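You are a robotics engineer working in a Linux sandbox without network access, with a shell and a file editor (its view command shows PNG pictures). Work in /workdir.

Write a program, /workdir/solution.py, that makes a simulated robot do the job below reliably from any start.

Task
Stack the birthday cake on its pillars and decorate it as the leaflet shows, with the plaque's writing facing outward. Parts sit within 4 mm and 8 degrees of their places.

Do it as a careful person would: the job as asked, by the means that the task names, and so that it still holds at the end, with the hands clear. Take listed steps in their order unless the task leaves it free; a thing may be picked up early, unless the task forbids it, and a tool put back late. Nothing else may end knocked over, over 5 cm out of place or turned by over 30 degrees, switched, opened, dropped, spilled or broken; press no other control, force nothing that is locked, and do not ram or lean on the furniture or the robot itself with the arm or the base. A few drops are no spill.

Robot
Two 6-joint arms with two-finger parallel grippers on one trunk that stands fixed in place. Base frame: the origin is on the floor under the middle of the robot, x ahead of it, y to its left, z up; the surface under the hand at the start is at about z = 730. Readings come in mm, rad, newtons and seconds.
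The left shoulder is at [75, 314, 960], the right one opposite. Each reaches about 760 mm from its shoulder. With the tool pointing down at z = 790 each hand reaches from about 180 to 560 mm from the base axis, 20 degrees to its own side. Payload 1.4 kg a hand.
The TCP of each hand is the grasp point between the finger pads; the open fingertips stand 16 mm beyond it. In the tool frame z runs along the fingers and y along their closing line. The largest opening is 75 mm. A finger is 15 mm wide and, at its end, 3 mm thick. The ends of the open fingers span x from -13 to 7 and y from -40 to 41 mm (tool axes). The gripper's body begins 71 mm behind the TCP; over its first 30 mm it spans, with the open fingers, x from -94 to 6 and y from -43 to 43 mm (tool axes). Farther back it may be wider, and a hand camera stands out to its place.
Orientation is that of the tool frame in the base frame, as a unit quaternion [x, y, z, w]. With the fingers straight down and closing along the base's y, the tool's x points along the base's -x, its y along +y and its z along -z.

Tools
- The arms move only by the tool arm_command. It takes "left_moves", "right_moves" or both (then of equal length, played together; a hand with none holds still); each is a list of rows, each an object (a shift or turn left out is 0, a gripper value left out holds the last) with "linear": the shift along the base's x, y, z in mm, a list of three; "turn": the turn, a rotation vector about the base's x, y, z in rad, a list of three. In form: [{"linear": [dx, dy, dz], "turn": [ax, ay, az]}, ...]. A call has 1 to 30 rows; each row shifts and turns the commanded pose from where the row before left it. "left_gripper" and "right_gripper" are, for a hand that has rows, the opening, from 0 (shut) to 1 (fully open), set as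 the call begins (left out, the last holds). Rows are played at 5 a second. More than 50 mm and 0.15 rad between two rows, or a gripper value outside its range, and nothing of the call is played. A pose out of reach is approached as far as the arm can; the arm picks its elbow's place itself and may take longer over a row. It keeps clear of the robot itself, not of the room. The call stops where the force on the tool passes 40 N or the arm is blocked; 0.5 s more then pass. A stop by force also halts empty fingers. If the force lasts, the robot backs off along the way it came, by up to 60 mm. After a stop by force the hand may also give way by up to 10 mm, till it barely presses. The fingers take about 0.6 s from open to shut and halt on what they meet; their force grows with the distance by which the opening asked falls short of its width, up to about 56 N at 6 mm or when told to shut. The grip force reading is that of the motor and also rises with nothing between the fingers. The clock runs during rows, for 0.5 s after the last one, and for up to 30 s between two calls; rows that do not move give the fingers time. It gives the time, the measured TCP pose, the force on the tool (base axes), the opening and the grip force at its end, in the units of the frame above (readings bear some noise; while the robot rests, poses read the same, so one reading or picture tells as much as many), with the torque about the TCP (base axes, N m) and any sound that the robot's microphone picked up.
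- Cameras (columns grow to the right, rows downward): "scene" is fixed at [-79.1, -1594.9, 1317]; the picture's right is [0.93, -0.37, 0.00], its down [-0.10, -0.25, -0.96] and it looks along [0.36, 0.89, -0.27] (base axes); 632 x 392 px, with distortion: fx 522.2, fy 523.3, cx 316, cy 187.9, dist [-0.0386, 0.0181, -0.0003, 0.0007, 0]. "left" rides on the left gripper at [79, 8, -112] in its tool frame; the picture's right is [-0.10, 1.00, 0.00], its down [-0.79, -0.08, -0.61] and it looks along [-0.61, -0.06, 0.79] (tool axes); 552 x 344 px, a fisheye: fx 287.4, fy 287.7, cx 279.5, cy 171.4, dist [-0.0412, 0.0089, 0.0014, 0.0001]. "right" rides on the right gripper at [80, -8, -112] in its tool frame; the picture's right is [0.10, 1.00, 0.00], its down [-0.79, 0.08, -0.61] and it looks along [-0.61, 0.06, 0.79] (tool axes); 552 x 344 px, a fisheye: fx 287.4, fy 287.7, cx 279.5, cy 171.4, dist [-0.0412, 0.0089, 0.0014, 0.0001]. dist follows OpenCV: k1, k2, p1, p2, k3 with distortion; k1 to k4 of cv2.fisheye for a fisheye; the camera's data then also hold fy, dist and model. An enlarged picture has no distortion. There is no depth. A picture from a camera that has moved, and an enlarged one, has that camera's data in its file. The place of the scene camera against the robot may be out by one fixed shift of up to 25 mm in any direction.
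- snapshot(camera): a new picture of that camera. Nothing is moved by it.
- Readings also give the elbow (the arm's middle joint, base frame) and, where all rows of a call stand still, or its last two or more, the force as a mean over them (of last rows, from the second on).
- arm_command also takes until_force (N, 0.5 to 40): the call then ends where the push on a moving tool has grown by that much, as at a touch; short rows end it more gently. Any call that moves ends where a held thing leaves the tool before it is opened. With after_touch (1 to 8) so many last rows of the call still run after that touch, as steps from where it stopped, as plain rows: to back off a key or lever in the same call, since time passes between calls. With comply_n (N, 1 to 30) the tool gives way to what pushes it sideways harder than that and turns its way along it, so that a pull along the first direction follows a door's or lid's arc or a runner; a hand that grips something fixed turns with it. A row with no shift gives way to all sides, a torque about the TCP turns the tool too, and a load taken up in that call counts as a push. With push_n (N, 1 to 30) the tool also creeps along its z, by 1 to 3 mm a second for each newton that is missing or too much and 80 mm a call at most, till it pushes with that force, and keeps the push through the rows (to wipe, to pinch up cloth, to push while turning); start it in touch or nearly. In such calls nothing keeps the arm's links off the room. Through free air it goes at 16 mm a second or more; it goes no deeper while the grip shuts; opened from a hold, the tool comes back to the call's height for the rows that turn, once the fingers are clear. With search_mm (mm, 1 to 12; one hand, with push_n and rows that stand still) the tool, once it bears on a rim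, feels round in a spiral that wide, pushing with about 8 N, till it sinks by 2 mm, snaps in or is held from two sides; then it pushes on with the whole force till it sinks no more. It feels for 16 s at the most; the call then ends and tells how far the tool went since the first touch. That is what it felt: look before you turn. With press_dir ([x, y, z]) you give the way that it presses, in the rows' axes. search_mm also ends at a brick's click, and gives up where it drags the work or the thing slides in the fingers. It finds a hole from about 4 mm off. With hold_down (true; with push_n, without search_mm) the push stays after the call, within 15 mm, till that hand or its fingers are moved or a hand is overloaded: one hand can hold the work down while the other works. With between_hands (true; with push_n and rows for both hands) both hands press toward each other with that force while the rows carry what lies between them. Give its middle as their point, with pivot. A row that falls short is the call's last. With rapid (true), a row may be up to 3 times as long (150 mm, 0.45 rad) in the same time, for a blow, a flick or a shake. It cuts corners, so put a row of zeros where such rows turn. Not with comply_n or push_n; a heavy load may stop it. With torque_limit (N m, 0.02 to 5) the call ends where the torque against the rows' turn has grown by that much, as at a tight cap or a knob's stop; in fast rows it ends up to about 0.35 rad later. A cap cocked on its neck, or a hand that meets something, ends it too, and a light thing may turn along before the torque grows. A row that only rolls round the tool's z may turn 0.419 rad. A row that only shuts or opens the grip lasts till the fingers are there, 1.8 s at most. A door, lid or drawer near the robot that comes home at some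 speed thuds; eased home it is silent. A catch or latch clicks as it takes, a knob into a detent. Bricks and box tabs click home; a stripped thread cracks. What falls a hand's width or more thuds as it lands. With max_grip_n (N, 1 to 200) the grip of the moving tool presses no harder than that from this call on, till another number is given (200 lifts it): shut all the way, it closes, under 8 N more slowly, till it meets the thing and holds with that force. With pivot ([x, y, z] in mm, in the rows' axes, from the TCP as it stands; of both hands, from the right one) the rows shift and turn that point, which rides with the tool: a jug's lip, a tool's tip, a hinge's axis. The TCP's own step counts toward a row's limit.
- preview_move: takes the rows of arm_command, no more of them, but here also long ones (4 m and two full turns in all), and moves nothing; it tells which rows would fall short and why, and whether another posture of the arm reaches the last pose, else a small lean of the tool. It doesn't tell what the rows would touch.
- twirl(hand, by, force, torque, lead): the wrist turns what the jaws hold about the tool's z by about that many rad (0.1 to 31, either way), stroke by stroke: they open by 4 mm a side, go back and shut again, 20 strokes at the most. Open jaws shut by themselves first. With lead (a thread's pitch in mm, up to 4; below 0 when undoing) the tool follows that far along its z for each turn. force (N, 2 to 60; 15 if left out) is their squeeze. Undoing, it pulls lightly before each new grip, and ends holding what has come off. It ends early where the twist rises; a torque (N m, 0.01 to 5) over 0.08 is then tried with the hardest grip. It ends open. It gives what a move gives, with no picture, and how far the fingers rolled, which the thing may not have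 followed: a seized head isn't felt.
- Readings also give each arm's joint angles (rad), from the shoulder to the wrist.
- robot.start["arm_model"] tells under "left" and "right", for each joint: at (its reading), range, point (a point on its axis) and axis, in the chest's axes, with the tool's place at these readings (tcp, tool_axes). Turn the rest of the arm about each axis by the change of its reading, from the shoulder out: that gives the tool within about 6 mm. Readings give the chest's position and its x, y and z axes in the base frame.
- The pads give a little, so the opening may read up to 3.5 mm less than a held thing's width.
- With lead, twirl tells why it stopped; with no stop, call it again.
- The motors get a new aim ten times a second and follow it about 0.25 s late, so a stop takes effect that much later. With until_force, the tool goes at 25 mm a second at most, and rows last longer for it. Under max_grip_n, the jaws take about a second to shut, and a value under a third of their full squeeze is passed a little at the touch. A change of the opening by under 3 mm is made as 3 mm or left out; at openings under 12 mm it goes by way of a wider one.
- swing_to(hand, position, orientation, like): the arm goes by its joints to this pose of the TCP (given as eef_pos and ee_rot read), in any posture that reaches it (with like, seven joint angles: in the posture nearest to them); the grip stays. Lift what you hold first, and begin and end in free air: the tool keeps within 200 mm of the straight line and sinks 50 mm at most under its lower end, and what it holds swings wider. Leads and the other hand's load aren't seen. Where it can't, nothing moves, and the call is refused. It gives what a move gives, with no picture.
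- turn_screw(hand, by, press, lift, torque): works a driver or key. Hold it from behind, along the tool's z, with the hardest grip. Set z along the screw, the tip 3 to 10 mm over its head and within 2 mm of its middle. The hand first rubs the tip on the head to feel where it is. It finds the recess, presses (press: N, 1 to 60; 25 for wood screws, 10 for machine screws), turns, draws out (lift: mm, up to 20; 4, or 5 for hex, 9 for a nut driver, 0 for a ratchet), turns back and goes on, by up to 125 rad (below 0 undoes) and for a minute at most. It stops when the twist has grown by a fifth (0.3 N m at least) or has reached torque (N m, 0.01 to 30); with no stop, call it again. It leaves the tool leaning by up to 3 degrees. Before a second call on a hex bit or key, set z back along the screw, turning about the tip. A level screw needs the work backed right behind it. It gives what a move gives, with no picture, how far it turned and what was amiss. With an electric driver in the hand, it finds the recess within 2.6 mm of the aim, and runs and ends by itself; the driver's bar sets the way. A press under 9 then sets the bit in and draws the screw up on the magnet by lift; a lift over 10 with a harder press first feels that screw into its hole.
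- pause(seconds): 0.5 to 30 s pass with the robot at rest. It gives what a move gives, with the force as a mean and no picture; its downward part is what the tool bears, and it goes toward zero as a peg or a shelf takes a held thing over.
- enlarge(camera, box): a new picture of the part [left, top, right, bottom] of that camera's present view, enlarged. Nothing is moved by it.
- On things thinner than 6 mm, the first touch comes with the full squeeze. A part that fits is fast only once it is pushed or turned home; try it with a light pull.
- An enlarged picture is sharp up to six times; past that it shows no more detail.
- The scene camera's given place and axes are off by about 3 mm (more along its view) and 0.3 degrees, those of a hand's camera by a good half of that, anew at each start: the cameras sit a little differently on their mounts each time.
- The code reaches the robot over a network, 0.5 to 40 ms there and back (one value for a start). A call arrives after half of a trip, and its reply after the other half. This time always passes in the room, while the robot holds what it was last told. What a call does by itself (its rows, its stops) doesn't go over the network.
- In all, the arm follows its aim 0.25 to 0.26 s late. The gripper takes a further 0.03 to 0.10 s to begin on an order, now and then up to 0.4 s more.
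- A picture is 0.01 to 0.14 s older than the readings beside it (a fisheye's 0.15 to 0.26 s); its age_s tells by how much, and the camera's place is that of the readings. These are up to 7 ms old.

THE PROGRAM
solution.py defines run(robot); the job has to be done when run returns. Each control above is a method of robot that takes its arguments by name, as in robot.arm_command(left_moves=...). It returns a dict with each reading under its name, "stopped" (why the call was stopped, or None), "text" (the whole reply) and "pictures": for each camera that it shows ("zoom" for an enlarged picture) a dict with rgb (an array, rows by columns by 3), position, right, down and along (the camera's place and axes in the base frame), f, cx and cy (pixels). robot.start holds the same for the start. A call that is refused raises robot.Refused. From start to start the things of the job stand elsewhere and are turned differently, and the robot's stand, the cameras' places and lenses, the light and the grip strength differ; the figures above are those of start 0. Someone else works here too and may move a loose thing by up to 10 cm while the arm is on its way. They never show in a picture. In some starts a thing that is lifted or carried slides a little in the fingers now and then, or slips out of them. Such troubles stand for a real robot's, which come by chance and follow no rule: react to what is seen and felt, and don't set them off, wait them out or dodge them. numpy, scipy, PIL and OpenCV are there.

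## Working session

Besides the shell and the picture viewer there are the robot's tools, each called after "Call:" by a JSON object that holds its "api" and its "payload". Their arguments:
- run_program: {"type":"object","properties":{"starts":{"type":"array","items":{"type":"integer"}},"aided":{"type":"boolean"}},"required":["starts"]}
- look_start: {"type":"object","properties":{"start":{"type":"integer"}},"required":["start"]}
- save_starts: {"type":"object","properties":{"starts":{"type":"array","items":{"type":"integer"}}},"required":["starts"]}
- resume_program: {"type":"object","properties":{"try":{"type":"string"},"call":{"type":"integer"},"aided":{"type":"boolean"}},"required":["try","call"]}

Start 0 reads:
clock: 0.0
left_eef_pos: [231.7, 500.3, 977.2]
left_ee_rot: [-0.008, 1.0, 0.002, -0.004]
left_wrist_force: [0.5, -0.8, -0.6]
left_moment: [0.01, 0.0, 0.0]
left_gripper_width: 75.0
left_finger_force: 0.2
left_joint angles: [-0.745, 0.091, 0.0, 1.744, 1.311, 1.58, -0.73]
left_elbow: [92.0, 330.1, 1223.1]
right_eef_pos: [287.0, -423.5, 1002.7]
right_ee_rot: [0.007, 1.0, -0.001, -0.009]
right_wrist_force: [-0.2, -0.4, -0.4]
right_moment: [-0.04, -0.01, 0.01]
right_gripper_width: 75.0
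right_finger_force: 0.0
right_joint angles: [-0.424, 0.113, 0.0, 1.618, 1.424, 1.58, -0.41]
right_elbow: [106.1, -320.7, 1222.0]
chest position: [-0.1, 0.2, 959.9]
chest axes: [[1.0, 0.0, 0.0], [0.0, 1.0, 0.0], [0.0, 0.0, 1.0]]
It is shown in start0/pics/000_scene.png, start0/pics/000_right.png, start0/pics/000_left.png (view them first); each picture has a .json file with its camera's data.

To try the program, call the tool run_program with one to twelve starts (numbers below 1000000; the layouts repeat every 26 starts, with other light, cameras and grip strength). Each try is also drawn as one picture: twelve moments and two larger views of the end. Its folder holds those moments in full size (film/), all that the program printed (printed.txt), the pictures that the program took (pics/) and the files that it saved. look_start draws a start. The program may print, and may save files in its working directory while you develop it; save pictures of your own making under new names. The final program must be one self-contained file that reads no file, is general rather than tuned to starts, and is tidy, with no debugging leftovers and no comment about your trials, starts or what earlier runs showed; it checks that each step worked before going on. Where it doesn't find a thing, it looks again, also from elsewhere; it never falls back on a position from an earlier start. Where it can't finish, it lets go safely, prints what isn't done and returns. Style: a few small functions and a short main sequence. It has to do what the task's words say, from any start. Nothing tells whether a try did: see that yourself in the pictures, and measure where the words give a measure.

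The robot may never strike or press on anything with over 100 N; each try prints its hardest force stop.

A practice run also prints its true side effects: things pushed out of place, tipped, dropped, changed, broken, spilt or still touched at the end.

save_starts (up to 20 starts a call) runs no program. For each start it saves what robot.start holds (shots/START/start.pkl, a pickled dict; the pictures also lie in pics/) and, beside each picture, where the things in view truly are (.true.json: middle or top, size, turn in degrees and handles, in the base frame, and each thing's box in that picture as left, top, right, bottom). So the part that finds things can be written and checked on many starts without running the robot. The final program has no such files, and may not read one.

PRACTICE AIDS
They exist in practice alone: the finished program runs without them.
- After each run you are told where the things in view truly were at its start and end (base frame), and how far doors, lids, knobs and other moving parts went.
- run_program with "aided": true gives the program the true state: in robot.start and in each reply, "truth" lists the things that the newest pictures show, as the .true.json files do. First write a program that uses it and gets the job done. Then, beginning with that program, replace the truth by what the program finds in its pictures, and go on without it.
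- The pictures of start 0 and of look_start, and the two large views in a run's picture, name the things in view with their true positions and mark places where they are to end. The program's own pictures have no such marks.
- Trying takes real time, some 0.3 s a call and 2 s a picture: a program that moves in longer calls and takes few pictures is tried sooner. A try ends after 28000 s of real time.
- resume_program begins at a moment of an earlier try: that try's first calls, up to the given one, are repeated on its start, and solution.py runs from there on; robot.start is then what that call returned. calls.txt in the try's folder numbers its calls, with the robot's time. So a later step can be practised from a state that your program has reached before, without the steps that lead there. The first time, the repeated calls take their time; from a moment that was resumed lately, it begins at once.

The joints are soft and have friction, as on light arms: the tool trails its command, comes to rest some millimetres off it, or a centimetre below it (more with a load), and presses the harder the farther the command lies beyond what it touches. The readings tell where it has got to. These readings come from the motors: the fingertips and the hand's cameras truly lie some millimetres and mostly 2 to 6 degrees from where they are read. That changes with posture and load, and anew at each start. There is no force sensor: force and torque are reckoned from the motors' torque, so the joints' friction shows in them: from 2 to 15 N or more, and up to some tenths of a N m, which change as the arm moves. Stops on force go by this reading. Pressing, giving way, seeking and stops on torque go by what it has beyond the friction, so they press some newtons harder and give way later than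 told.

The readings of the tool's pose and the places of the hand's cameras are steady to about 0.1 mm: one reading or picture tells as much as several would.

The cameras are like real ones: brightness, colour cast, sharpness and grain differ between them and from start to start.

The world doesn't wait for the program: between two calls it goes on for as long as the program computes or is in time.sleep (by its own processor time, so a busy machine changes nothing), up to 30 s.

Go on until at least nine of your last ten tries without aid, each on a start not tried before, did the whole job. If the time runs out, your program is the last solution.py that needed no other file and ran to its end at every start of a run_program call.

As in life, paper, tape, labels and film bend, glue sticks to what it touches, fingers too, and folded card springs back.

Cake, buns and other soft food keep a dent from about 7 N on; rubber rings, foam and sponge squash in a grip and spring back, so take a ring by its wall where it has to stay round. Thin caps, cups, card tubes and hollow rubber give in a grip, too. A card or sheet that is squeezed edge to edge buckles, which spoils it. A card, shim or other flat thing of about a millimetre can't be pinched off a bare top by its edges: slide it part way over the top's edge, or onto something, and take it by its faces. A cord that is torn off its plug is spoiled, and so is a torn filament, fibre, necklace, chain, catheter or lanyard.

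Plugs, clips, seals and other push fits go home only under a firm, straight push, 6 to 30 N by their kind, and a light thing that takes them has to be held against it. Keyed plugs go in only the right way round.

```bash
cd /workdir; ls -laR . | head -50; cat start0/pics/*.json; nproc; free -g; python3 -c "import cv2, scipy, numpy, sys; print(cv2.__version__, scipy.__version__, numpy.__version__, sys.version)"
```

```text
.:
total 16
drwxr-xr-x  4 agent agent 4096 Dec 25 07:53 .
drwxr-xr-x 22 root  root  4096 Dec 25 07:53 ..
drwxr-xr-x  2 agent agent 4096 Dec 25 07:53 pics
drwxr-xr-x  3 agent agent 4096 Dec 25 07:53 start0

./pics:
total 8
drwxr-xr-x 2 agent agent 4096 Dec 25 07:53 .
drwxr-xr-x 4 agent agent 4096 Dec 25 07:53 ..

./start0:
total 12
drwxr-xr-x 3 agent agent 4096 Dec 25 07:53 .
drwxr-xr-x 4 agent agent 4096 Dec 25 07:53 ..
drwxr-xr-x 2 agent agent 4096 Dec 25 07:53 pics

./start0/pics:
total 968
drwxr-xr-x 2 agent agent   4096 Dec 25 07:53 .
drwxr-xr-x 3 agent agent   4096 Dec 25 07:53 ..
-rw-r--r-- 1 agent agent    272 Jan  1  1970 000_left.json
-rw-r--r-- 1 agent agent 262850 Jan  1  1970 000_left.png
-rw-r--r-- 1 agent agent    274 Jan  1  1970 000_right.json
-rw-r--r-- 1 agent agent 310948 Jan  1  1970 000_right.png
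-rw-r--r-- 1 agent agent    276 Jan  1  1970 000_scene.json
-rw-r--r-- 1 agent agent 389560 Jan  1  1970 000_scene.png
{"position": [154.3, 507.2, 1089.9], "right": [0.0812, 0.9967, 0.0032], "down": [0.7944, -0.0667, 0.6038], "along": [0.602, -0.0464, -0.7971], "f": 287.4, "cx": 279.5, "cy": 171.4, "fy": 287.7, "dist": [-0.0412, 0.0089, 0.0014, 0.0001], "model": "fisheye", "age_s": 0.195}{"position": [209.5, -430.5, 1115.8], "right": [-0.0839, 0.9965, -0.0004], "down": [0.7984, 0.0674, 0.5984], "along": [0.5963, 0.0499, -0.8013], "f": 287.4, "cx": 279.5, "cy": 171.4, "fy": 287.7, "dist": [-0.0412, 0.0089, 0.0014, 0.0001], "model": "fisheye", "age_s": 0.197}{"position": [-79.1, -1594.9, 1317.0], "right": [0.9285, -0.3712, 0.0], "down": [-0.099, -0.2475, -0.9638], "along": [0.3578, 0.8949, -0.2666], "f": 522.2, "cx": 316.0, "cy": 187.9, "fy": 523.3, "dist": [-0.0386, 0.0181, -0.0003, 0.0007, 0], "model": "radial", "age_s": 0.038}2
               total        used        free      shared  buff/cache   available
Mem:               3           0           3           0           0           3
Swap:              0           0           0
4.12.0 1.16.1 2.3.5 3.13.15 (main, Aug  5 2026, 12:25:43) [GCC 15.3.0]
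```

View /workdir/start0/pics/000_scene.png

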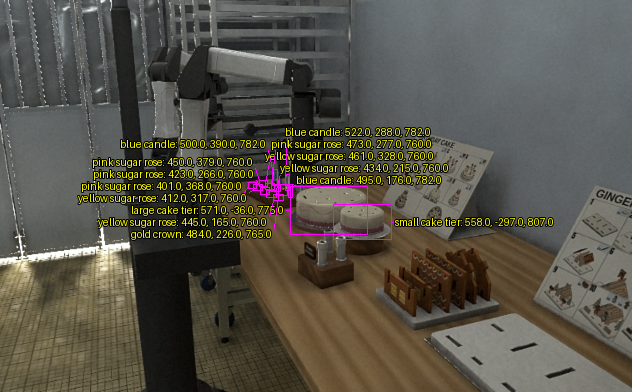

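View /workdir/start0/pics/000_right.png

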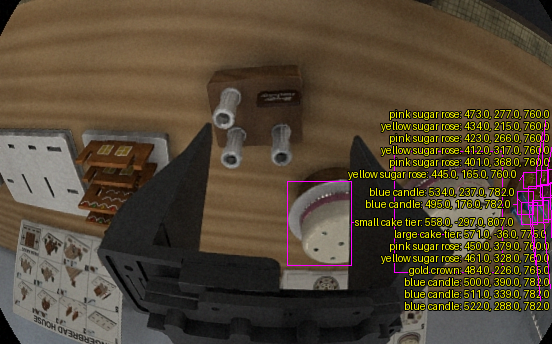

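View /workdir/start0/pics/000_left.png

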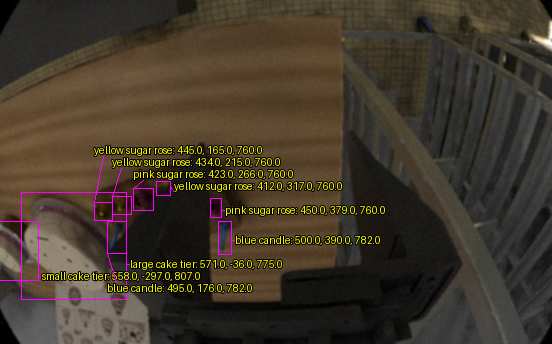

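Call:
{"api": "save_starts", "payload": {"starts": [0,1,2,3,4,5,6,7,8,9,10,11,12]}}

```text
shots/0: start.pkl, pics/000_scene.true.json, pics/000_right.true.json, pics/000_left.true.json
shots/1: start.pkl, pics/000_scene.true.json, pics/000_right.true.json, pics/000_left.true.json
shots/2: start.pkl, pics/000_scene.true.json, pics/000_right.true.json, pics/000_left.true.json
shots/3: start.pkl, pics/000_scene.true.json, pics/000_right.true.json, pics/000_left.true.json
shots/4: start.pkl, pics/000_scene.true.json, pics/000_right.true.json, pics/000_left.true.json
shots/5: start.pkl, pics/000_scene.true.json, pics/000_right.true.json, pics/000_left.true.json
shots/6: start.pkl, pics/000_scene.true.json, pics/000_right.true.json, pics/000_left.true.json
shots/7: start.pkl, pics/000_scene.true.json, pics/000_right.true.json, pics/000_left.true.json
shots/8: start.pkl, pics/000_scene.true.json, pics/000_right.true.json, pics/000_left.true.json
shots/9: start.pkl, pics/000_scene.true.json, pics/000_right.true.json, pics/000_left.true.json
shots/10: start.pkl, pics/000_scene.true.json, pics/000_right.true.json, pics/000_left.true.json
shots/11: start.pkl, pics/000_scene.true.json, pics/000_right.true.json, pics/000_left.true.json
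shots/12: start.pkl, pics/000_scene.true.json, pics/000_right.true.json, pics/000_left.true.json
```

Call:
{"api": "look_start", "payload": {"start": 1}}

```text
clock: 0.0
left_eef_pos: [238.2, 491.8, 978.7]
left_ee_rot: [-0.005, 1.0, 0.003, 0.0]
left_wrist_force: [-0.7, 1.0, -0.2]
left_moment: [0.01, -0.03, -0.01]
left_gripper_width: 74.9
left_finger_force: 0.2
left_joint angles: [-0.71, 0.077, 0.0, 1.749, 1.309, 1.574, -0.702]
left_elbow: [91.1, 326.0, 1223.0]
right_eef_pos: [281.7, -428.9, 977.4]
right_ee_rot: [0.008, 1.0, -0.002, -0.012]
right_wrist_force: [0.9, 0.0, 0.4]
right_moment: [-0.01, -0.02, -0.02]
right_gripper_width: 74.9
right_finger_force: 0.1
right_joint angles: [-0.447, 0.106, 0.0, 1.728, 1.326, 1.585, -0.431]
right_elbow: [103.0, -321.0, 1222.0]
chest position: [0.1, 0.1, 960.0]
chest axes: [[1.0, 0.0, 0.0], [0.0, 1.0, 0.0], [0.0, 0.0, 1.0]]
pictures: runs/002_start1/pics/000_scene.png, runs/002_start1/pics/000_right.png, runs/002_start1/pics/000_left.png
```

```bash
cd /workdir; ls shots/0 shots/0/pics; cat shots/0/pics/000_scene.true.json; python3 -c "
import pickle
d=pickle.load(open('shots/0/start.pkl','rb'))
for k,v in d.items():
    if k=='pictures':
        for c,p in v.items(): print(c,{a:(b if a!='rgb' else b.shape) for a,b in p.items()})
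    else: print(k,repr(v))
"
```

```text
shots/0:
pics
start.pkl

shots/0/pics:
000_left.json
000_left.png
000_left.true.json
000_right.json
000_right.png
000_right.true.json
000_scene.json
000_scene.png
000_scene.true.json
{"time_s": 0.0, "things": [{"name": "large cake tier", "centre": [571.0, -36.0, 775.0], "size": [280.0, 280.0, 90.0], "yaw": -96.0, "tilt": 0, "foot_top_z": [730.0, 820.0], "box": [290, 186, 367, 234]}, {"name": "small cake tier", "centre": [558.0, -297.0, 807.0], "size": [168.0, 168.0, 74.0], "yaw": -95.0, "tilt": 0, "foot_top_z": [770.0, 844.0], "box": [333, 204, 391, 239]}, {"name": "pink sugar rose", "centre": [401.0, 368.0, 760.0], "size": [32.0, 32.0, 44.0], "yaw": -78.0, "tilt": 0, "foot_top_z": [738.0, 783.0], "box": [248, 182, 256, 188]}, {"name": "yellow sugar rose", "centre": [412.0, 317.0, 760.0], "size": [32.0, 32.0, 44.0], "yaw": -78.0, "tilt": 0, "foot_top_z": [738.0, 783.0], "box": [253, 184, 262, 190]}, {"name": "pink sugar rose", "centre": [423.0, 266.0, 760.0], "size": [32.0, 32.0, 44.0], "yaw": -78.0, "tilt": 0, "foot_top_z": [738.0, 783.0], "box": [260, 187, 269, 194]}, {"name": "yellow sugar rose", "centre": [434.0, 215.0, 760.0], "size": [32.0, 32.0, 44.0], "yaw": -78.0, "tilt": 0, "foot_top_z": [738.0, 783.0], "box": [266, 190, 276, 197]}, {"name": "yellow sugar rose", "centre": [445.0, 165.0, 760.0], "size": [32.0, 32.0, 44.0], "yaw": -78.0, "tilt": 0, "foot_top_z": [738.0, 783.0], "box": [273, 194, 283, 200]}, {"name": "pink sugar rose", "centre": [450.0, 379.0, 760.0], "size": [32.0, 32.0, 44.0], "yaw": -78.0, "tilt": 0, "foot_top_z": [738.0, 783.0], "box": [259, 180, 267, 186]}, {"name": "yellow sugar rose", "centre": [461.0, 328.0, 760.0], "size": [32.0, 32.0, 44.0], "yaw": -78.0, "tilt": 0, "foot_top_z": [738.0, 783.0],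 "box": [265, 183, 274, 189]}, {"name": "pink sugar rose", "centre": [473.0, 277.0, 760.0], "size": [32.0, 32.0, 44.0], "yaw": -78.0, "tilt": 0, "foot_top_z": [738.0, 783.0], "box": [271, 185, 280, 191]}, {"name": "gold crown", "centre": [484.0, 226.0, 765.0], "size": [31.0, 31.0, 55.0], "yaw": -78.0, "tilt": 0, "foot_top_z": [738.0, 793.0], "box": [278, 184, 287, 195]}, {"name": "blue candle", "centre": [495.0, 176.0, 782.0], "size": [15.0, 15.0, 79.0], "yaw": -78.0, "tilt": 0, "foot_top_z": [743.0, 822.0], "box": [288, 184, 292, 197]}, {"name": "blue candle", "centre": [500.0, 390.0, 782.0], "size": [15.0, 15.0, 79.0], "yaw": -78.0, "tilt": 0, "foot_top_z": [743.0, 822.0], "box": [272, 169, 277, 184]}, {"name": "blue candle", "centre": [511.0, 339.0, 782.0], "size": [15.0, 15.0, 79.0], "yaw": -78.0, "tilt": 0, "foot_top_z": [743.0, 822.0]}, {"name": "blue candle", "centre": [522.0, 288.0, 782.0], "size": [15.0, 15.0, 79.0], "yaw": -78.0, "tilt": 0, "foot_top_z": [743.0, 822.0], "box": [285, 174, 289, 190]}, {"name": "blue candle", "centre": [534.0, 237.0, 782.0], "size": [15.0, 15.0, 79.0], "yaw": -78.0, "tilt": 0, "foot_top_z": [743.0, 822.0]}]}stopped None
text 'clock: 0.0\nleft_eef_pos: [231.7, 500.3, 977.2]\nleft_ee_rot: [-0.008, 1.0, 0.002, -0.004]\nleft_wrist_force: [0.5, -0.8, -0.6]\nleft_moment: [0.01, 0.0, 0.0]\nleft_gripper_width: 75.0\nleft_finger_force: 0.2\nleft_joint angles: [-0.745, 0.091, 0.0, 1.744, 1.311, 1.58, -0.73]\nleft_elbow: [92.0, 330.1, 1223.1]\nright_eef_pos: [287.0, -423.5, 1002.7]\nright_ee_rot: [0.007, 1.0, -0.001, -0.009]\nright_wrist_force: [-0.2, -0.4, -0.4]\nright_moment: [-0.04, -0.01, 0.01]\nright_gripper_width: 75.0\nright_finger_force: 0.0\nright_joint angles: [-0.424, 0.113, 0.0, 1.618, 1.424, 1.58, -0.41]\nright_elbow: [106.1, -320.7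, 1222.0]\nchest position: [-0.1, 0.2, 959.9]\nchest axes: [[1.0, 0.0, 0.0], [0.0, 1.0, 0.0], [0.0, 0.0, 1.0]]'
clock 0.0
left_eef_pos [231.7, 500.3, 977.2]
left_ee_rot [-0.008, 1.0, 0.002, -0.004]
left_wrist_force [0.5, -0.8, -0.6]
left_moment [0.01, 0.0, 0.0]
left_gripper_width 75.0
left_finger_force 0.2
left_joint angles [-0.745, 0.091, 0.0, 1.744, 1.311, 1.58, -0.73]
left_elbow [92.0, 330.1, 1223.1]
right_eef_pos [287.0, -423.5, 1002.7]
right_ee_rot [0.007, 1.0, -0.001, -0.009]
right_wrist_force [-0.2, -0.4, -0.4]
right_moment [-0.04, -0.01, 0.01]
right_gripper_width 75.0
right_finger_force 0.0
right_joint angles [-0.424, 0.113, 0.0, 1.618, 1.424, 1.58, -0.41]
right_elbow [106.1, -320.7, 1222.0]
chest position [-0.1, 0.2, 959.9]
chest axes [[1.0, 0.0, 0.0], [0.0, 1.0, 0.0], [0.0, 0.0, 1.0]]
scene {'position': array([  -79.1, -1594.9,  1317. ]), 'right': array([ 0.9285, -0.3712,  0.    ]), 'down': array([-0.099 , -0.2475, -0.9638]), 'along': array([ 0.3578,  0.8949, -0.2666]), 'f': 522.2, 'cx': 316.0, 'cy': 187.9, 'fy': 523.3, 'dist': array([-0.0386,  0.0181, -0.0003,  0.0007,  0.    ]), 'model': 'radial', 'age_s': 0.038, 'rgb': (392, 632, 3)}
right {'position': array([ 209.5, -430.5, 1115.8]), 'right': array([-8.390e-02,  9.965e-01, -4.000e-04]), 'down': array([0.7984, 0.0674, 0.5984]), 'along': array([ 0.5963,  0.0499, -0.8013]), 'f': 287.4, 'cx': 279.5, 'cy': 171.4, 'fy': 287.7, 'dist': array([-0.0412,  0.0089,  0.0014,  0.0001]), 'model': 'fisheye', 'age_s': 0.197, 'rgb': (344, 552, 3)}
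left {'position': array([ 154.3,  507.2, 1089.9]), 'right': array([0.0812, 0.9967, 0.0032]), 'down': array([ 0.7944, -0.0667,  0.6038]), 'along': array([ 0.602 , -0.0464, -0.7971]), 'f': 287.4, 'cx': 279.5, 'cy': 171.4, 'fy': 287.7, 'dist': array([-0.0412,  0.0089,  0.0014,  0.0001]), 'model': 'fisheye', 'age_s': 0.195, 'rgb': (344, 552, 3)}
arm_model {'left': {'at': [-0.74491, 0.09041, 0.0, 1.74411, 1.31144, 1.57987, -0.72902], 'range': [[-2.58309, 3.01942], [-1.53589, 2.05949], [0.0, 0.0], [0.03491, 3.05433], [-1.53589, 1.53589], [0.03491, 3.10669], [-2.05949, 2.05949]], 'point': [[60.0, 300.0, -40.9], [74.7, 313.5, 0.0], [74.7, 313.5, 0.0], [92.3, 329.7, 262.9], [277.6, 500.6, 257.0], [306.4, 527.2, 182.8], [277.0, 500.6, 147.7]], 'axis': [[0.0, 0.0, -1.0], [-0.6779, 0.7352, 0.0], [0.0, 0.0, 0.0], [-0.6779, 0.7352, 0.0], [-0.6779, 0.7352, 0.0], [0.7352, 0.6779, -0.0045], [0.0095, -0.0036, 1.0]], 'slides': [False, False, False, False, False, False, False], 'tcp': [231.8, 500.3, 17.1], 'tool_axes': [[-0.9998, -0.0158, 0.0094], [-0.0157, 0.9999, 0.0037], [-0.0095, 0.0036, -1.0]]}, 'right': {'at': [-0.42464, 0.11397, 0.0, 1.61827, 1.42384, 1.5797, -0.41068], 'range': [[-2.58309, 3.01942], [-1.53589, 2.05949], [0.0, 0.0], [0.03491, 3.05433], [-1.53589, 1.53589], [0.03491, 3.10669], [-2.05949, 2.05949]], 'point': [[60.0, -300.0, -40.9], [78.2, -308.2, 0.0], [78.2, -308.2, 0.0], [105.6, -320.6, 262.3], [334.7, -424.2, 282.2], [369.7, -440.0, 207.6], [333.1, -423.8, 172.9]], 'axis': [[0.0, 0.0, 1.0], [0.412, 0.9112, 0.0], [0.0, 0.0, 0.0], [0.412, 0.9112, 0.0], [0.412, 0.9112, 0.0], [-0.9111, 0.4119, 0.0143], [-0.0167, -0.0022, -0.9999]], 'slides': [False, False, False, False, False, False, False], 'tcp': [287.0, -423.5, 42.6], 'tool_axes': [[-0.9998, 0.0139, 0.0167], [0.0139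, 0.9999, -0.0024], [-0.0167, -0.0022, -0.9999]]}}
```

View /workdir/runs/002_start1/pics/000_scene.png

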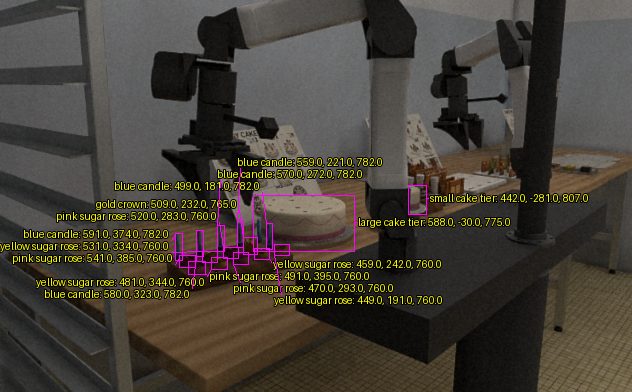

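Call:
{"api": "save_starts", "payload": {"starts": [13,14,15,16,17,18,19,20,21,22,23,24,25]}}

```text
shots/13: start.pkl, pics/000_scene.true.json, pics/000_right.true.json, pics/000_left.true.json
shots/14: start.pkl, pics/000_scene.true.json, pics/000_right.true.json, pics/000_left.true.json
shots/15: start.pkl, pics/000_scene.true.json, pics/000_right.true.json, pics/000_left.true.json
shots/16: start.pkl, pics/000_scene.true.json, pics/000_right.true.json, pics/000_left.true.json
shots/17: start.pkl, pics/000_scene.true.json, pics/000_right.true.json, pics/000_left.true.json
shots/18: start.pkl, pics/000_scene.true.json, pics/000_right.true.json, pics/000_left.true.json
shots/19: start.pkl, pics/000_scene.true.json, pics/000_right.true.json, pics/000_left.true.json
shots/20: start.pkl, pics/000_scene.true.json, pics/000_right.true.json, pics/000_left.true.json
shots/21: start.pkl, pics/000_scene.true.json, pics/000_right.true.json, pics/000_left.true.json
shots/22: start.pkl, pics/000_scene.true.json, pics/000_right.true.json, pics/000_left.true.json
shots/23: start.pkl, pics/000_scene.true.json, pics/000_right.true.json, pics/000_left.true.json
shots/24: start.pkl, pics/000_scene.true.json, pics/000_right.true.json, pics/000_left.true.json
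shots/25: start.pkl, pics/000_scene.true.json, pics/000_right.true.json, pics/000_left.true.json
```

```bash
cd /workdir; mkdir -p tools view; cat > tools/mont.py <<'E'
import sys, cv2, numpy as np
def mont(files, cols, out, scale=1.0, labels=None):
    ims=[cv2.imread(f) if isinstance(f,str) else f for f in files]
    ims=[cv2.resize(i,None,fx=scale,fy=scale,interpolation=cv2.INTER_CUBIC if scale>1 else cv2.INTER_AREA) if scale!=1 else i.copy() for i in ims]
    h=max(i.shape[0] for i in ims); w=max(i.shape[1] for i in ims)
    rows=(len(ims)+cols-1)//cols
    M=np.zeros((rows*h,cols*w,3),np.uint8)
    for k,i in enumerate(ims):
        if labels: cv2.putText(i,str(labels[k]),(5,18),cv2.FONT_HERSHEY_SIMPLEX,0.6,(0,255,255),2)
        M[k//cols*h:k//cols*h+i.shape[0],k%cols*w:k%cols*w+i.shape[1]]=i
    cv2.imwrite(out,M)
if __name__=='__main__':
    mont(sys.argv[4:],int(sys.argv[2]),sys.argv[1],float(sys.argv[3]),[f.split('/')[-1][:-4] for f in sys.argv[4:]])
E
python3 -c "
import sys; sys.path.insert(0,'tools')
from mont import mont
mont([f'shots/{i}/pics/000_scene.png' for i in range(12)],3,'view/m1.png',1,list(range(12)))
mont([f'shots/{i}/pics/000_{c}.png' for i in range(6) for c in ('right','left')],4,'view/m2.png',0.9,[i for i in range(6) for c in 'ab'])
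"
```

```text
(no output)
```

View /workdir/view/m1.png

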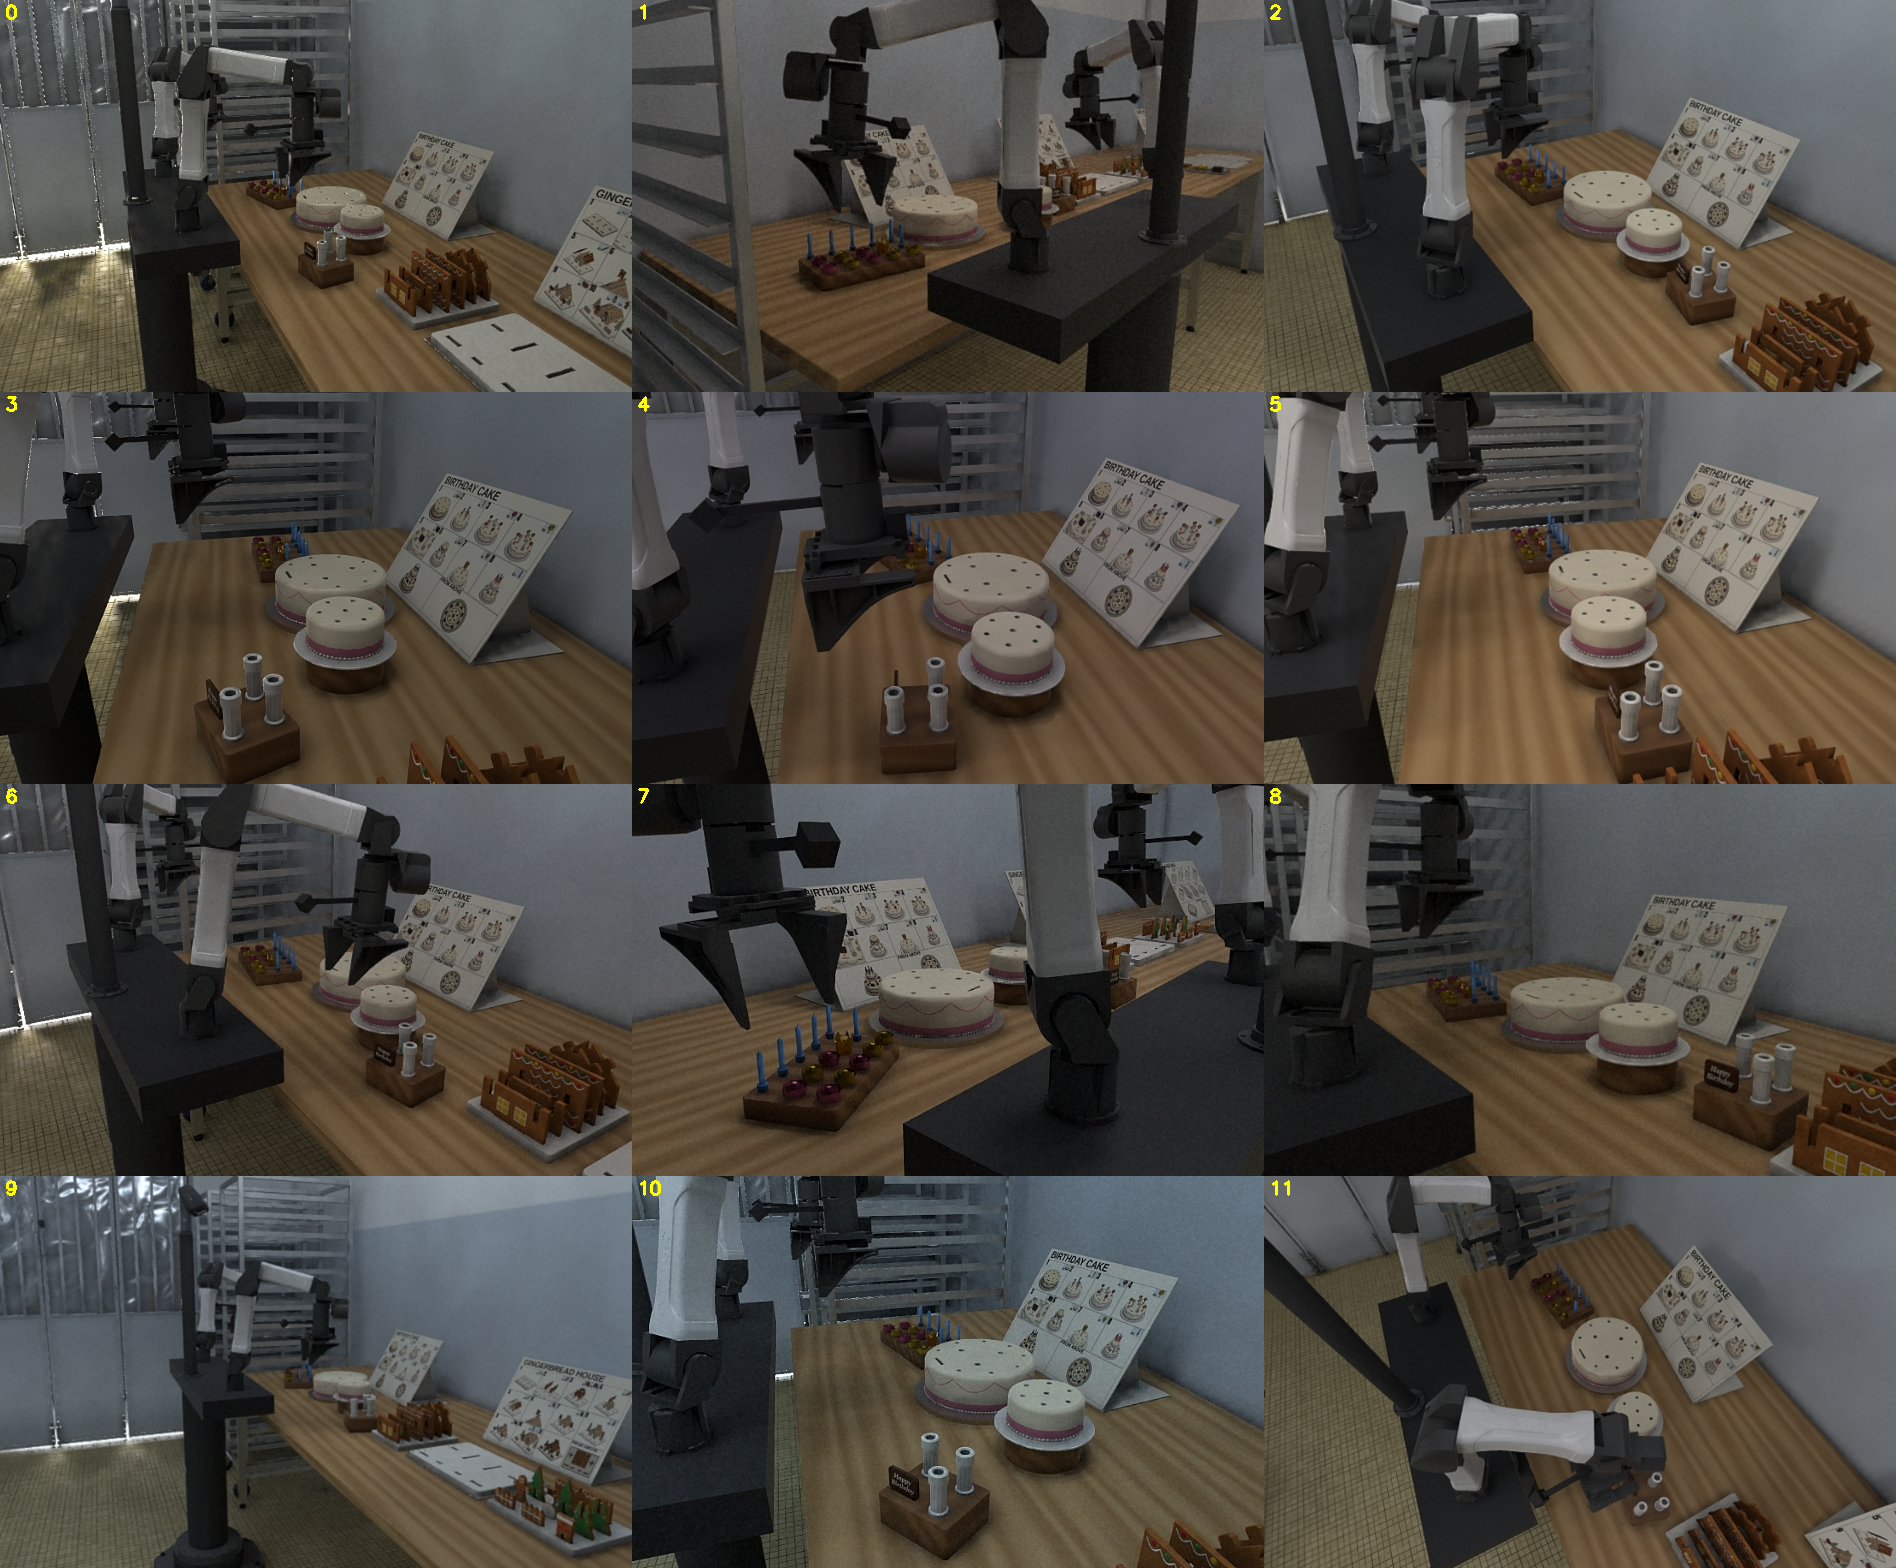

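View /workdir/view/m2.png

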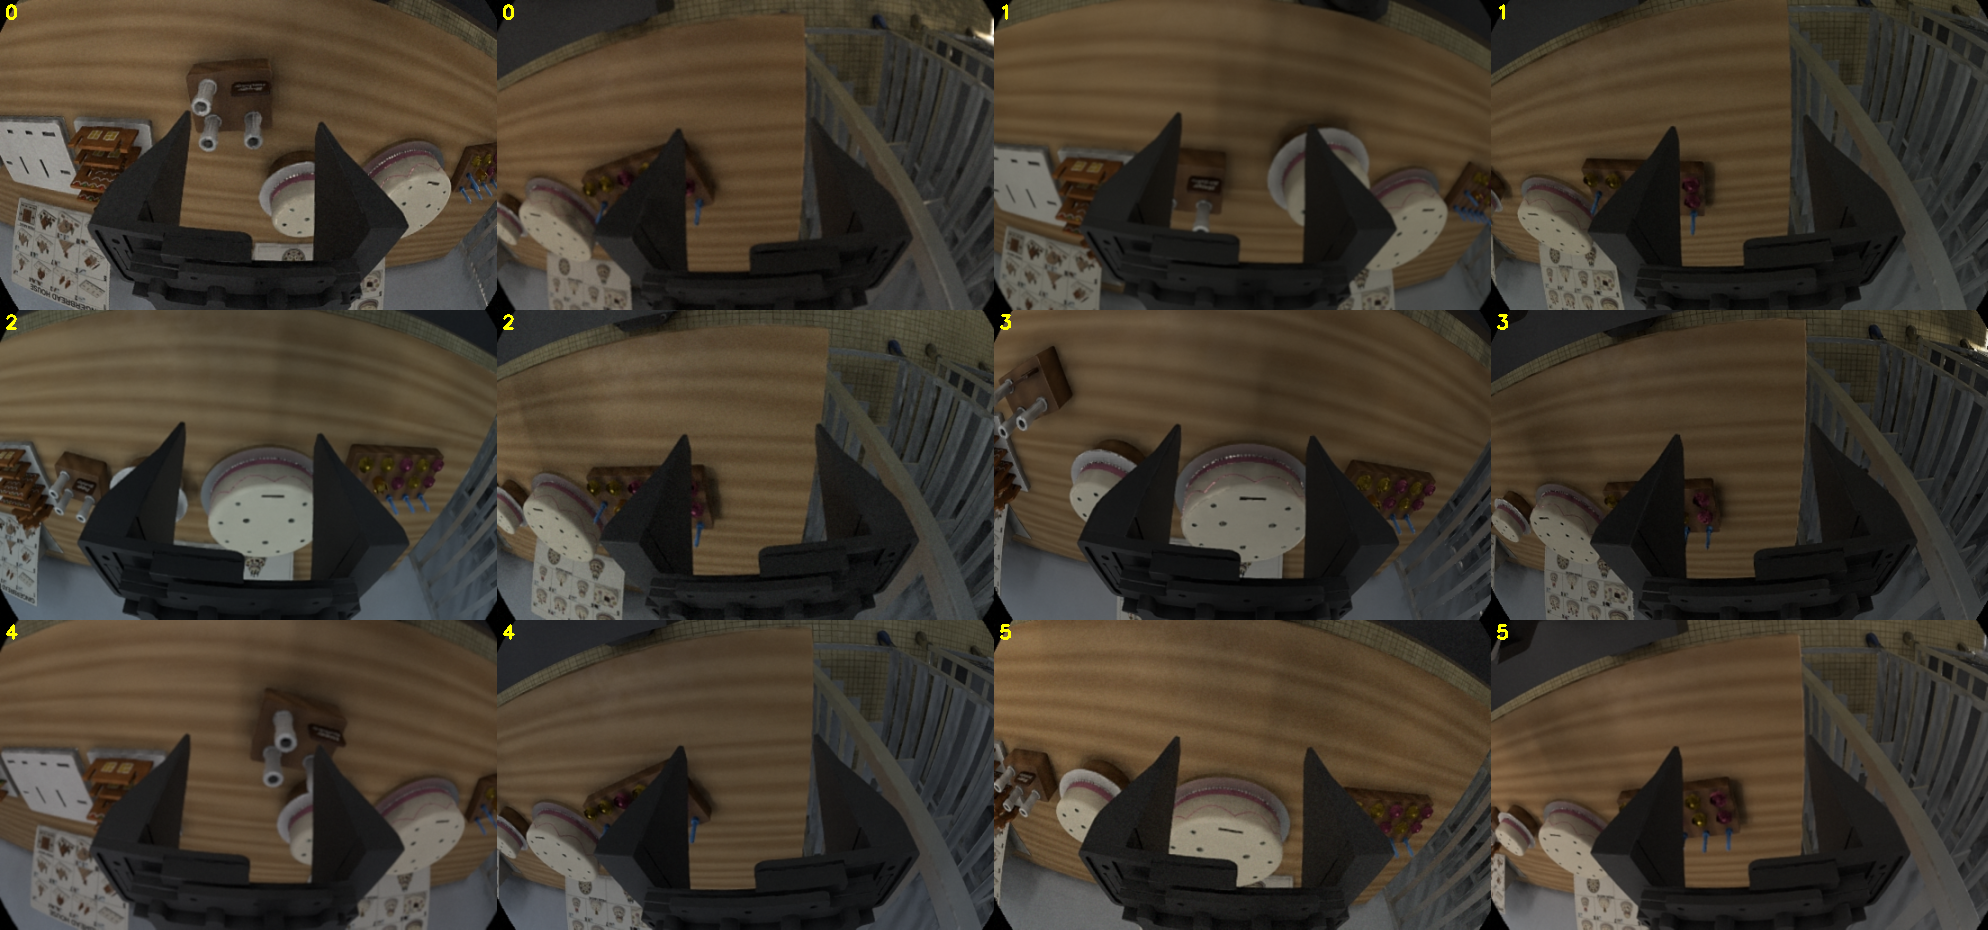

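```bash
cd /workdir; cat > tools/tab.py <<'E'
import json,pickle,numpy as np
for s in range(26):
    th={}
    for c in ('scene','right','left'):
        for t in json.load(open(f'shots/{s}/pics/000_{c}.true.json'))['things']:
            th[(t['name'],tuple(t['centre']))]=t
    d=pickle.load(open(f'shots/{s}/start.pkl','rb'))
    out=f"{s:2d} "
    names={}
    for (n,c),t in th.items(): names.setdefault(n,[]).append(t)
    for n in names:
        if 'rose' in n or 'candle' in n: out+=f" {n[:4]}x{len(names[n])}"
    for n in names:
        if not('rose' in n or 'candle' in n):
            for t in names[n]: out+=f" | {n[:6]} {[int(v) for v in t['centre']]} {t['yaw']:.0f}"
    print(out, 'L',np.round(d['left_eef_pos']),'R',np.round(d['right_eef_pos']), 'cam',np.round(d['pictures']['scene']['position']),round(d['pictures']['scene']['f']))
E
python3 tools/tab.py
cat > solution.py <<'E'
import numpy as np, cv2
def run(robot):
    print(robot.start.keys())
    print(robot.start.get('truth'))
    r=robot.enlarge(camera='scene',box=[380,60,590,280])
    print(r['text'])
    print({k:(v if k!='rgb' else v.shape) for k,v in r['pictures']['zoom'].items()})
    for b in ([415,75,505,140],[490,90,580,160],[395,125,490,185],[470,145,560,205],[385,170,480,240],[425,195,490,250],[180,250,310,385],[285,200,405,300],[260,150,395,240]):
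        r=robot.enlarge(camera='scene',box=b)
        print(r['pictures']['zoom']['rgb'].shape)
E
```

```text
 0  pinkx4 yellx4 bluex5 | large  [571, -36, 775] -96 | small  [558, -297, 807] -95 | gold c [484, 226, 765] -78 L [232. 500. 977.] R [ 287. -424. 1003.] cam [  -79. -1595.  1317.] 522
 1  pinkx4 yellx4 bluex5 | large  [588, -30, 775] -93 | small  [442, -281, 807] -89 | gold c [509, 232, 765] -102 L [238. 492. 979.] R [ 282. -429.  977.] cam [-398.  982. 1167.] 522
 2  pinkx4 yellx4 bluex5 | large  [587, -20, 775] -89 | small  [552, -265, 807] -90 | gold c [504, 217, 765] -88 L [235. 496. 978.] R [ 261.  -89. 1021.] cam [ -139. -1070.  1417.] 522
 3  pinkx4 yellx4 bluex5 | large  [610, -39, 775] -87 | small  [564, -293, 807] -94 | gold c [557, 224, 765] -91 L [ 234.  491. 1021.] R [ 317. -105.  981.] cam [ 339. -953. 1167.] 478
 4  pinkx4 yellx4 bluex5 | large  [604, -46, 775] -89 | small  [551, -301, 807] -90 | gold c [506, 207, 765] -72 L [234. 494. 977.] R [ 286. -427.  977.] cam [ 319. -869. 1232.] 474
 5  pinkx4 yellx4 bluex5 | large  [603, -34, 775] -95 | small  [535, -290, 807] -90 | gold c [529, 261, 765] -88 L [ 225.  492. 1028.] R [267. -45. 981.] cam [ 293. -980. 1212.] 488
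 6  pinkx4 yellx4 bluex5 | large  [617, -34, 775] -93 | small  [500, -295, 807] -93 | gold c [471, 228, 765] -101 L [234. 495. 978.] R [ 283. -427.  976.] cam [ -192. -1119.  1284.] 522
 7  pinkx4 yellx4 bluex5 | large  [566, -34, 775] -84 | small  [550, -293, 807] -87 | gold c [519, 237, 765] -62 L [229. 502. 977.] R [ 286. -421.  978.] cam [-157.  720. 1113.] 522
 8  pinkx4 yellx4 bluex5 | large  [590, -30, 775] -86 | small  [526, -300, 807] -88 | gold c [497, 236, 765] -103 L [235. 491. 977.] R [265. -52. 981.] cam [ -45. -865. 1087.] 522
 9  pinkx4 yellx4 bluex5 | large  [591, -44, 775] -88 | small  [535, -290, 807] -90 | gold c [496, 218, 765] -108 L [238. 486. 977.] R [ 280. -434.  977.] cam [ -365. -2083.  1282.] 522
10  pinkx4 yellx4 bluex5 | large  [582, -37, 775] -88 | small  [597, -290, 807] -96 | gold c [550, 218, 765] -78 L [233. 499. 978.] R [ 265.  -68. 1005.] cam [ 221. -883. 1181.] 470
11  pinkx4 yellx4 bluex5 | large  [569, -39, 775] -91 | small  [525, -292, 807] -88 | gold c [547, 227, 765] -83 L [350. 263. 979.] R [ 283. -431.  976.] cam [ 234. -557. 1696.] 325
12  pinkx4 yellx4 bluex5 | large  [630, -40, 775] -94 | small  [558, -297, 807] -93 | gold c [527, 219, 765] -101 L [241. 487. 976.] R [259. -79. 981.] cam [ 197. -905. 1340.] 440
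13  pinkx4 yellx4 bluex5 | large  [642, 8, 775] -90 | small  [554, -243, 807] -87 | gold c [460, 271, 765] -113 L [222. 504. 978.] R [263. -74. 982.] cam [ 353. -892. 1327.] 465
14  pinkx4 yellx4 bluex5 | large  [604, -24, 775] -90 | small  [464, -289, 807] -95 | gold c [529, 252, 765] -96 L [ 225.  492. 1030.] R [ 290. -422.  976.] cam [ 331. -967. 1233.] 470
15  pinkx4 yellx4 bluex5 | large  [604, -35, 775] -85 | small  [527, -297, 807] -91 | gold c [569, 252, 765] -75 L [232. 500. 977.] R [ 317. -100.  980.] cam [  78. -869. 1268.] 473
16  pinkx4 yellx4 bluex5 | large  [633, -30, 775] -89 | small  [580, -296, 807] -90 | gold c [544, 220, 765] -84 L [ 232.  491. 1025.] R [ 285. -428.  978.] cam [ 182.  363. 2202.] 522
17  pinkx4 yellx4 bluex5 | large  [585, -43, 775] -88 | small  [528, -294, 807] -86 | gold c [518, 195, 765] -88 L [ 243.  483. 1028.] R [ 314. -110.  980.] cam [ 213. -979. 1147.] 512
18  pinkx4 yellx4 bluex5 | large  [586, -26, 775] -87 | small  [416, -292, 807] -94 | gold c [506, 259, 765] -67 L [ 228.  498. 1025.] R [263. -68. 980.] cam [  69. -931. 1092.] 522
19  pinkx4 yellx4 bluex5 | large  [616, -25, 775] -87 | small  [581, -278, 807] -87 | gold c [496, 253, 765] -87 L [221. 499. 979.] R [ 289. -420.  977.] cam [ -188. -1517.  1409.] 522
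20  pinkx4 yellx4 bluex5 | large  [636, -35, 775] -84 | small  [535, -292, 807] -88 | gold c [508, 248, 765] -96 L [ 232.  493. 1007.] R [265. -71. 980.] cam [ -28. -850. 1183.] 522
21  pinkx4 yellx4 bluex5 | large  [613, 25, 775] -90 | small  [561, -234, 807] -86 | gold c [451, 276, 765] -110 L [ 322.  282. 1004.] R [ 267.  -56. 1001.] cam [  95.  813. 1113.] 480
22  pinkx4 yellx4 bluex5 | large  [646, 15, 775] -85 | small  [511, -252, 807] -90 | gold c [492, 264, 765] -88 L [220. 504. 982.] R [267. -63. 986.] cam [  68. -822. 1283.] 522
23  pinkx4 yellx4 bluex5 | large  [571, 24, 775] -92 | small  [594, -242, 807] -93 | gold c [467, 268, 765] -93 L [212. 512. 977.] R [ 296. -402.  977.] cam [-100. 1180. 1237.] 522
24  pinkx4 yellx4 bluex5 | large  [671, -29, 775] -91 | small  [513, -284, 807] -95 | gold c [513, 233, 765] -68 L [235. 494. 977.] R [266. -60. 982.] cam [  226. -1279.  1343.] 522
25  pinkx4 yellx4 bluex5 | large  [601, 6, 775] -87 | small  [603, -249, 807] -90 | gold c [507, 288, 765] -82 L [216. 508. 978.] R [ 270.  -44. 1004.] cam [ 413. -984. 1086.] 522
```

Call:
{"api": "run_program", "payload": {"starts": [3], "aided": true}}

```text
start 3: the program ran to its end; ended at 0 s after 10 calls; force stops 0; side effects: none; picture: runs/004_start3/film.png
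truly, at the start (base frame, mm): large cake tier middle [610.0, -39.0, 775.0], turned -87.0 degrees; small cake tier middle [564.0, -293.0, 807.0], turned -94.0 degrees; pink sugar rose middle [510.0, 382.0, 760.0], turned -91.0 degrees; yellow sugar rose middle [509.0, 330.0, 760.0], turned -91.0 degrees; pink sugar rose middle [507.0, 278.0, 760.0], turned -91.0 degrees; yellow sugar rose middle [506.0, 226.0, 760.0], turned -91.0 degrees; yellow sugar rose middle [505.0, 174.0, 760.0], turned -91.0 degrees; pink sugar rose middle [561.0, 380.0, 760.0], turned -91.0 degrees; yellow sugar rose middle [559.0, 328.0, 760.0], turned -91.0 degrees; pink sugar rose middle [558.0, 276.0, 760.0], turned -91.0 degrees; gold crown middle [557.0, 224.0, 765.0], turned -91.0 degrees; blue candle middle [556.0, 172.0, 782.0], turned -91.0 degrees; blue candle middle [612.0, 379.0, 782.0], turned -91.0 degrees; blue candle middle [610.0, 327.0, 782.0], turned -91.0 degrees; blue candle middle [609.0, 275.0, 782.0], turned -91.0 degrees; blue candle middle [608.0, 223.0, 782.0], turned -91.0 degrees
truly, at the end (base frame, mm): large cake tier middle [610.0, -39.0, 775.0], turned -87.0 degrees; small cake tier middle [564.0, -293.0, 807.0], turned -94.0 degrees; pink sugar rose middle [510.0, 382.0, 760.0], turned -91.0 degrees; yellow sugar rose middle [509.0, 330.0, 760.0], turned -91.0 degrees; pink sugar rose middle [507.0, 278.0, 760.0], turned -91.0 degrees; yellow sugar rose middle [506.0, 226.0, 760.0], turned -91.0 degrees; yellow sugar rose middle [505.0, 174.0, 760.0], turned -91.0 degrees; pink sugar rose middle [561.0, 380.0, 760.0], turned -91.0 degrees; yellow sugar rose middle [559.0, 328.0, 760.0], turned -91.0 degrees; pink sugar rose middle [558.0, 276.0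, 760.0], turned -91.0 degrees; gold crown middle [557.0, 224.0, 765.0], turned -91.0 degrees; blue candle middle [556.0, 172.0, 782.0], turned -91.0 degrees; blue candle middle [612.0, 379.0, 782.0], turned -91.0 degrees; blue candle middle [610.0, 327.0, 782.0], turned -91.0 degrees; blue candle middle [609.0, 275.0, 782.0], turned -91.0 degrees; blue candle middle [608.0, 223.0, 782.0], turned -91.0 degrees
0], 'yaw': -94.0, 'tilt': 0, 'foot_top_z': [770.0, 844.0]}, {'name': 'pink sugar rose', 'centre': [510.0, 382.0, 760.0], 'size': [32.0, 32.0, 44.0], 'yaw': -91.0, 'tilt': 0, 'foot_top_z': [738.0, 783.0]}, {'name': 'yellow sugar rose', 'centre': [509.0, 330.0, 760.0], 'size': [32.0, 32.0, 44.0], 'yaw': -91.0, 'tilt': 0, 'foot_top_z': [738.0, 783.0]}, {'name': 'pink sugar rose', 'centre': [507.0, 278.0, 760.0], 'size': [32.0, 32.0, 44.0], 'yaw': -91.0, 'tilt': 0, 'foot_top_z': [738.0, 783.0]}, {'name': 'yellow sugar rose', 'centre': [506.0, 226.0, 760.0], 'size': [32.0, 32.0, 44.0], 'yaw': -91.0, 'tilt': 0, 'foot_top_z': [738.0, 783.0]}, {'name': 'yellow sugar rose', 'centre': [505.0, 174.0, 760.0], 'size': [32.0, 32.0, 44.0], 'yaw': -91.0, 'tilt': 0, 'foot_top_z': [738.0, 783.0]}, {'name': 'pink sugar rose', 'centre': [561.0, 380.0, 760.0], 'size': [32.0, 32.0, 44.0], 'yaw': -91.0, 'tilt': 0, 'foot_top_z': [738.0, 783.0]}, {'name': 'yellow sugar rose', 'centre': [559.0, 328.0, 760.0], 'size': [32.0, 32.0, 44.0], 'yaw': -91.0, 'tilt': 0, 'foot_top_z': [738.0, 783.0]}, {'name': 'pink sugar rose', 'centre': [558.0, 276.0, 760.0], 'size': [32.0, 32.0, 44.0], 'yaw': -91.0, 'tilt': 0, 'foot_top_z': [738.0, 783.0]}, {'name': 'gold crown', 'centre': [557.0, 224.0, 765.0], 'size': [31.0, 31.0, 55.0], 'yaw': -91.0, 'tilt': 0, 'foot_top_z': [738.0, 793.0]}, {'name': 'blue candle',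 'centre': [556.0, 172.0, 782.0], 'size': [15.0, 15.0, 79.0], 'yaw': -91.0, 'tilt': 0, 'foot_top_z': [743.0, 822.0]}, {'name': 'blue candle', 'centre': [612.0, 379.0, 782.0], 'size': [15.0, 15.0, 79.0], 'yaw': -91.0, 'tilt': 0, 'foot_top_z': [743.0, 822.0]}, {'name': 'blue candle', 'centre': [610.0, 327.0, 782.0], 'size': [15.0, 15.0, 79.0], 'yaw': -91.0, 'tilt': 0, 'foot_top_z': [743.0, 822.0]}, {'name': 'blue candle', 'centre': [609.0, 275.0, 782.0], 'size': [15.0, 15.0, 79.0], 'yaw': -91.0, 'tilt': 0, 'foot_top_z': [743.0, 822.0]}, {'name': 'blue candle', 'centre': [608.0, 223.0, 782.0], 'size': [15.0, 15.0, 79.0], 'yaw': -91.0, 'tilt': 0, 'foot_top_z': [743.0, 822.0]}]
1.75 times; it has an f, cx and cy of its own
{'position': array([ 338.9, -953.3, 1167.3]), 'right': array([ 0.9708, -0.2401,  0.    ]), 'down': array([-0.0851, -0.3439, -0.9351]), 'along': array([ 0.2245,  0.9078, -0.3543]), 'f': 839.3, 'cx': 36.8, 'cy': 226.2, 'age_s': 0.116, 'rgb': (389, 632, 3)}
(389, 632, 3)
(389, 632, 3)
(389, 632, 3)
(389, 632, 3)
(389, 632, 3)
(389, 632, 3)
(389, 632, 3)
(389, 632, 3)
(389, 632, 3)
```

```bash
cd /workdir; ls runs/004_start3 runs/004_start3/pics; cat runs/004_start3/calls.txt; python3 tools/mont.py view/m1.png 3 1 runs/004_start3/pics/*zoom*.png
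```

```text
runs/004_start3:
calls.txt
film
film.png
pics
printed.txt
solution.py

runs/004_start3/pics:
000_left.json
000_left.png
000_right.json
000_right.png
000_scene.json
000_scene.png
001_zoom.json
001_zoom.png
002_zoom.json
002_zoom.png
003_zoom.json
003_zoom.png
004_zoom.json
004_zoom.png
005_zoom.json
005_zoom.png
006_zoom.json
006_zoom.png
007_zoom.json
007_zoom.png
008_zoom.json
008_zoom.png
009_zoom.json
009_zoom.png
010_zoom.json
010_zoom.png
1 0.1 s enlarge
2 0.1 s enlarge
3 0.1 s enlarge
4 0.2 s enlarge
5 0.2 s enlarge
6 0.2 s enlarge
7 0.3 s enlarge
8 0.3 s enlarge
9 0.3 s enlarge
10 0.4 s enlarge
```

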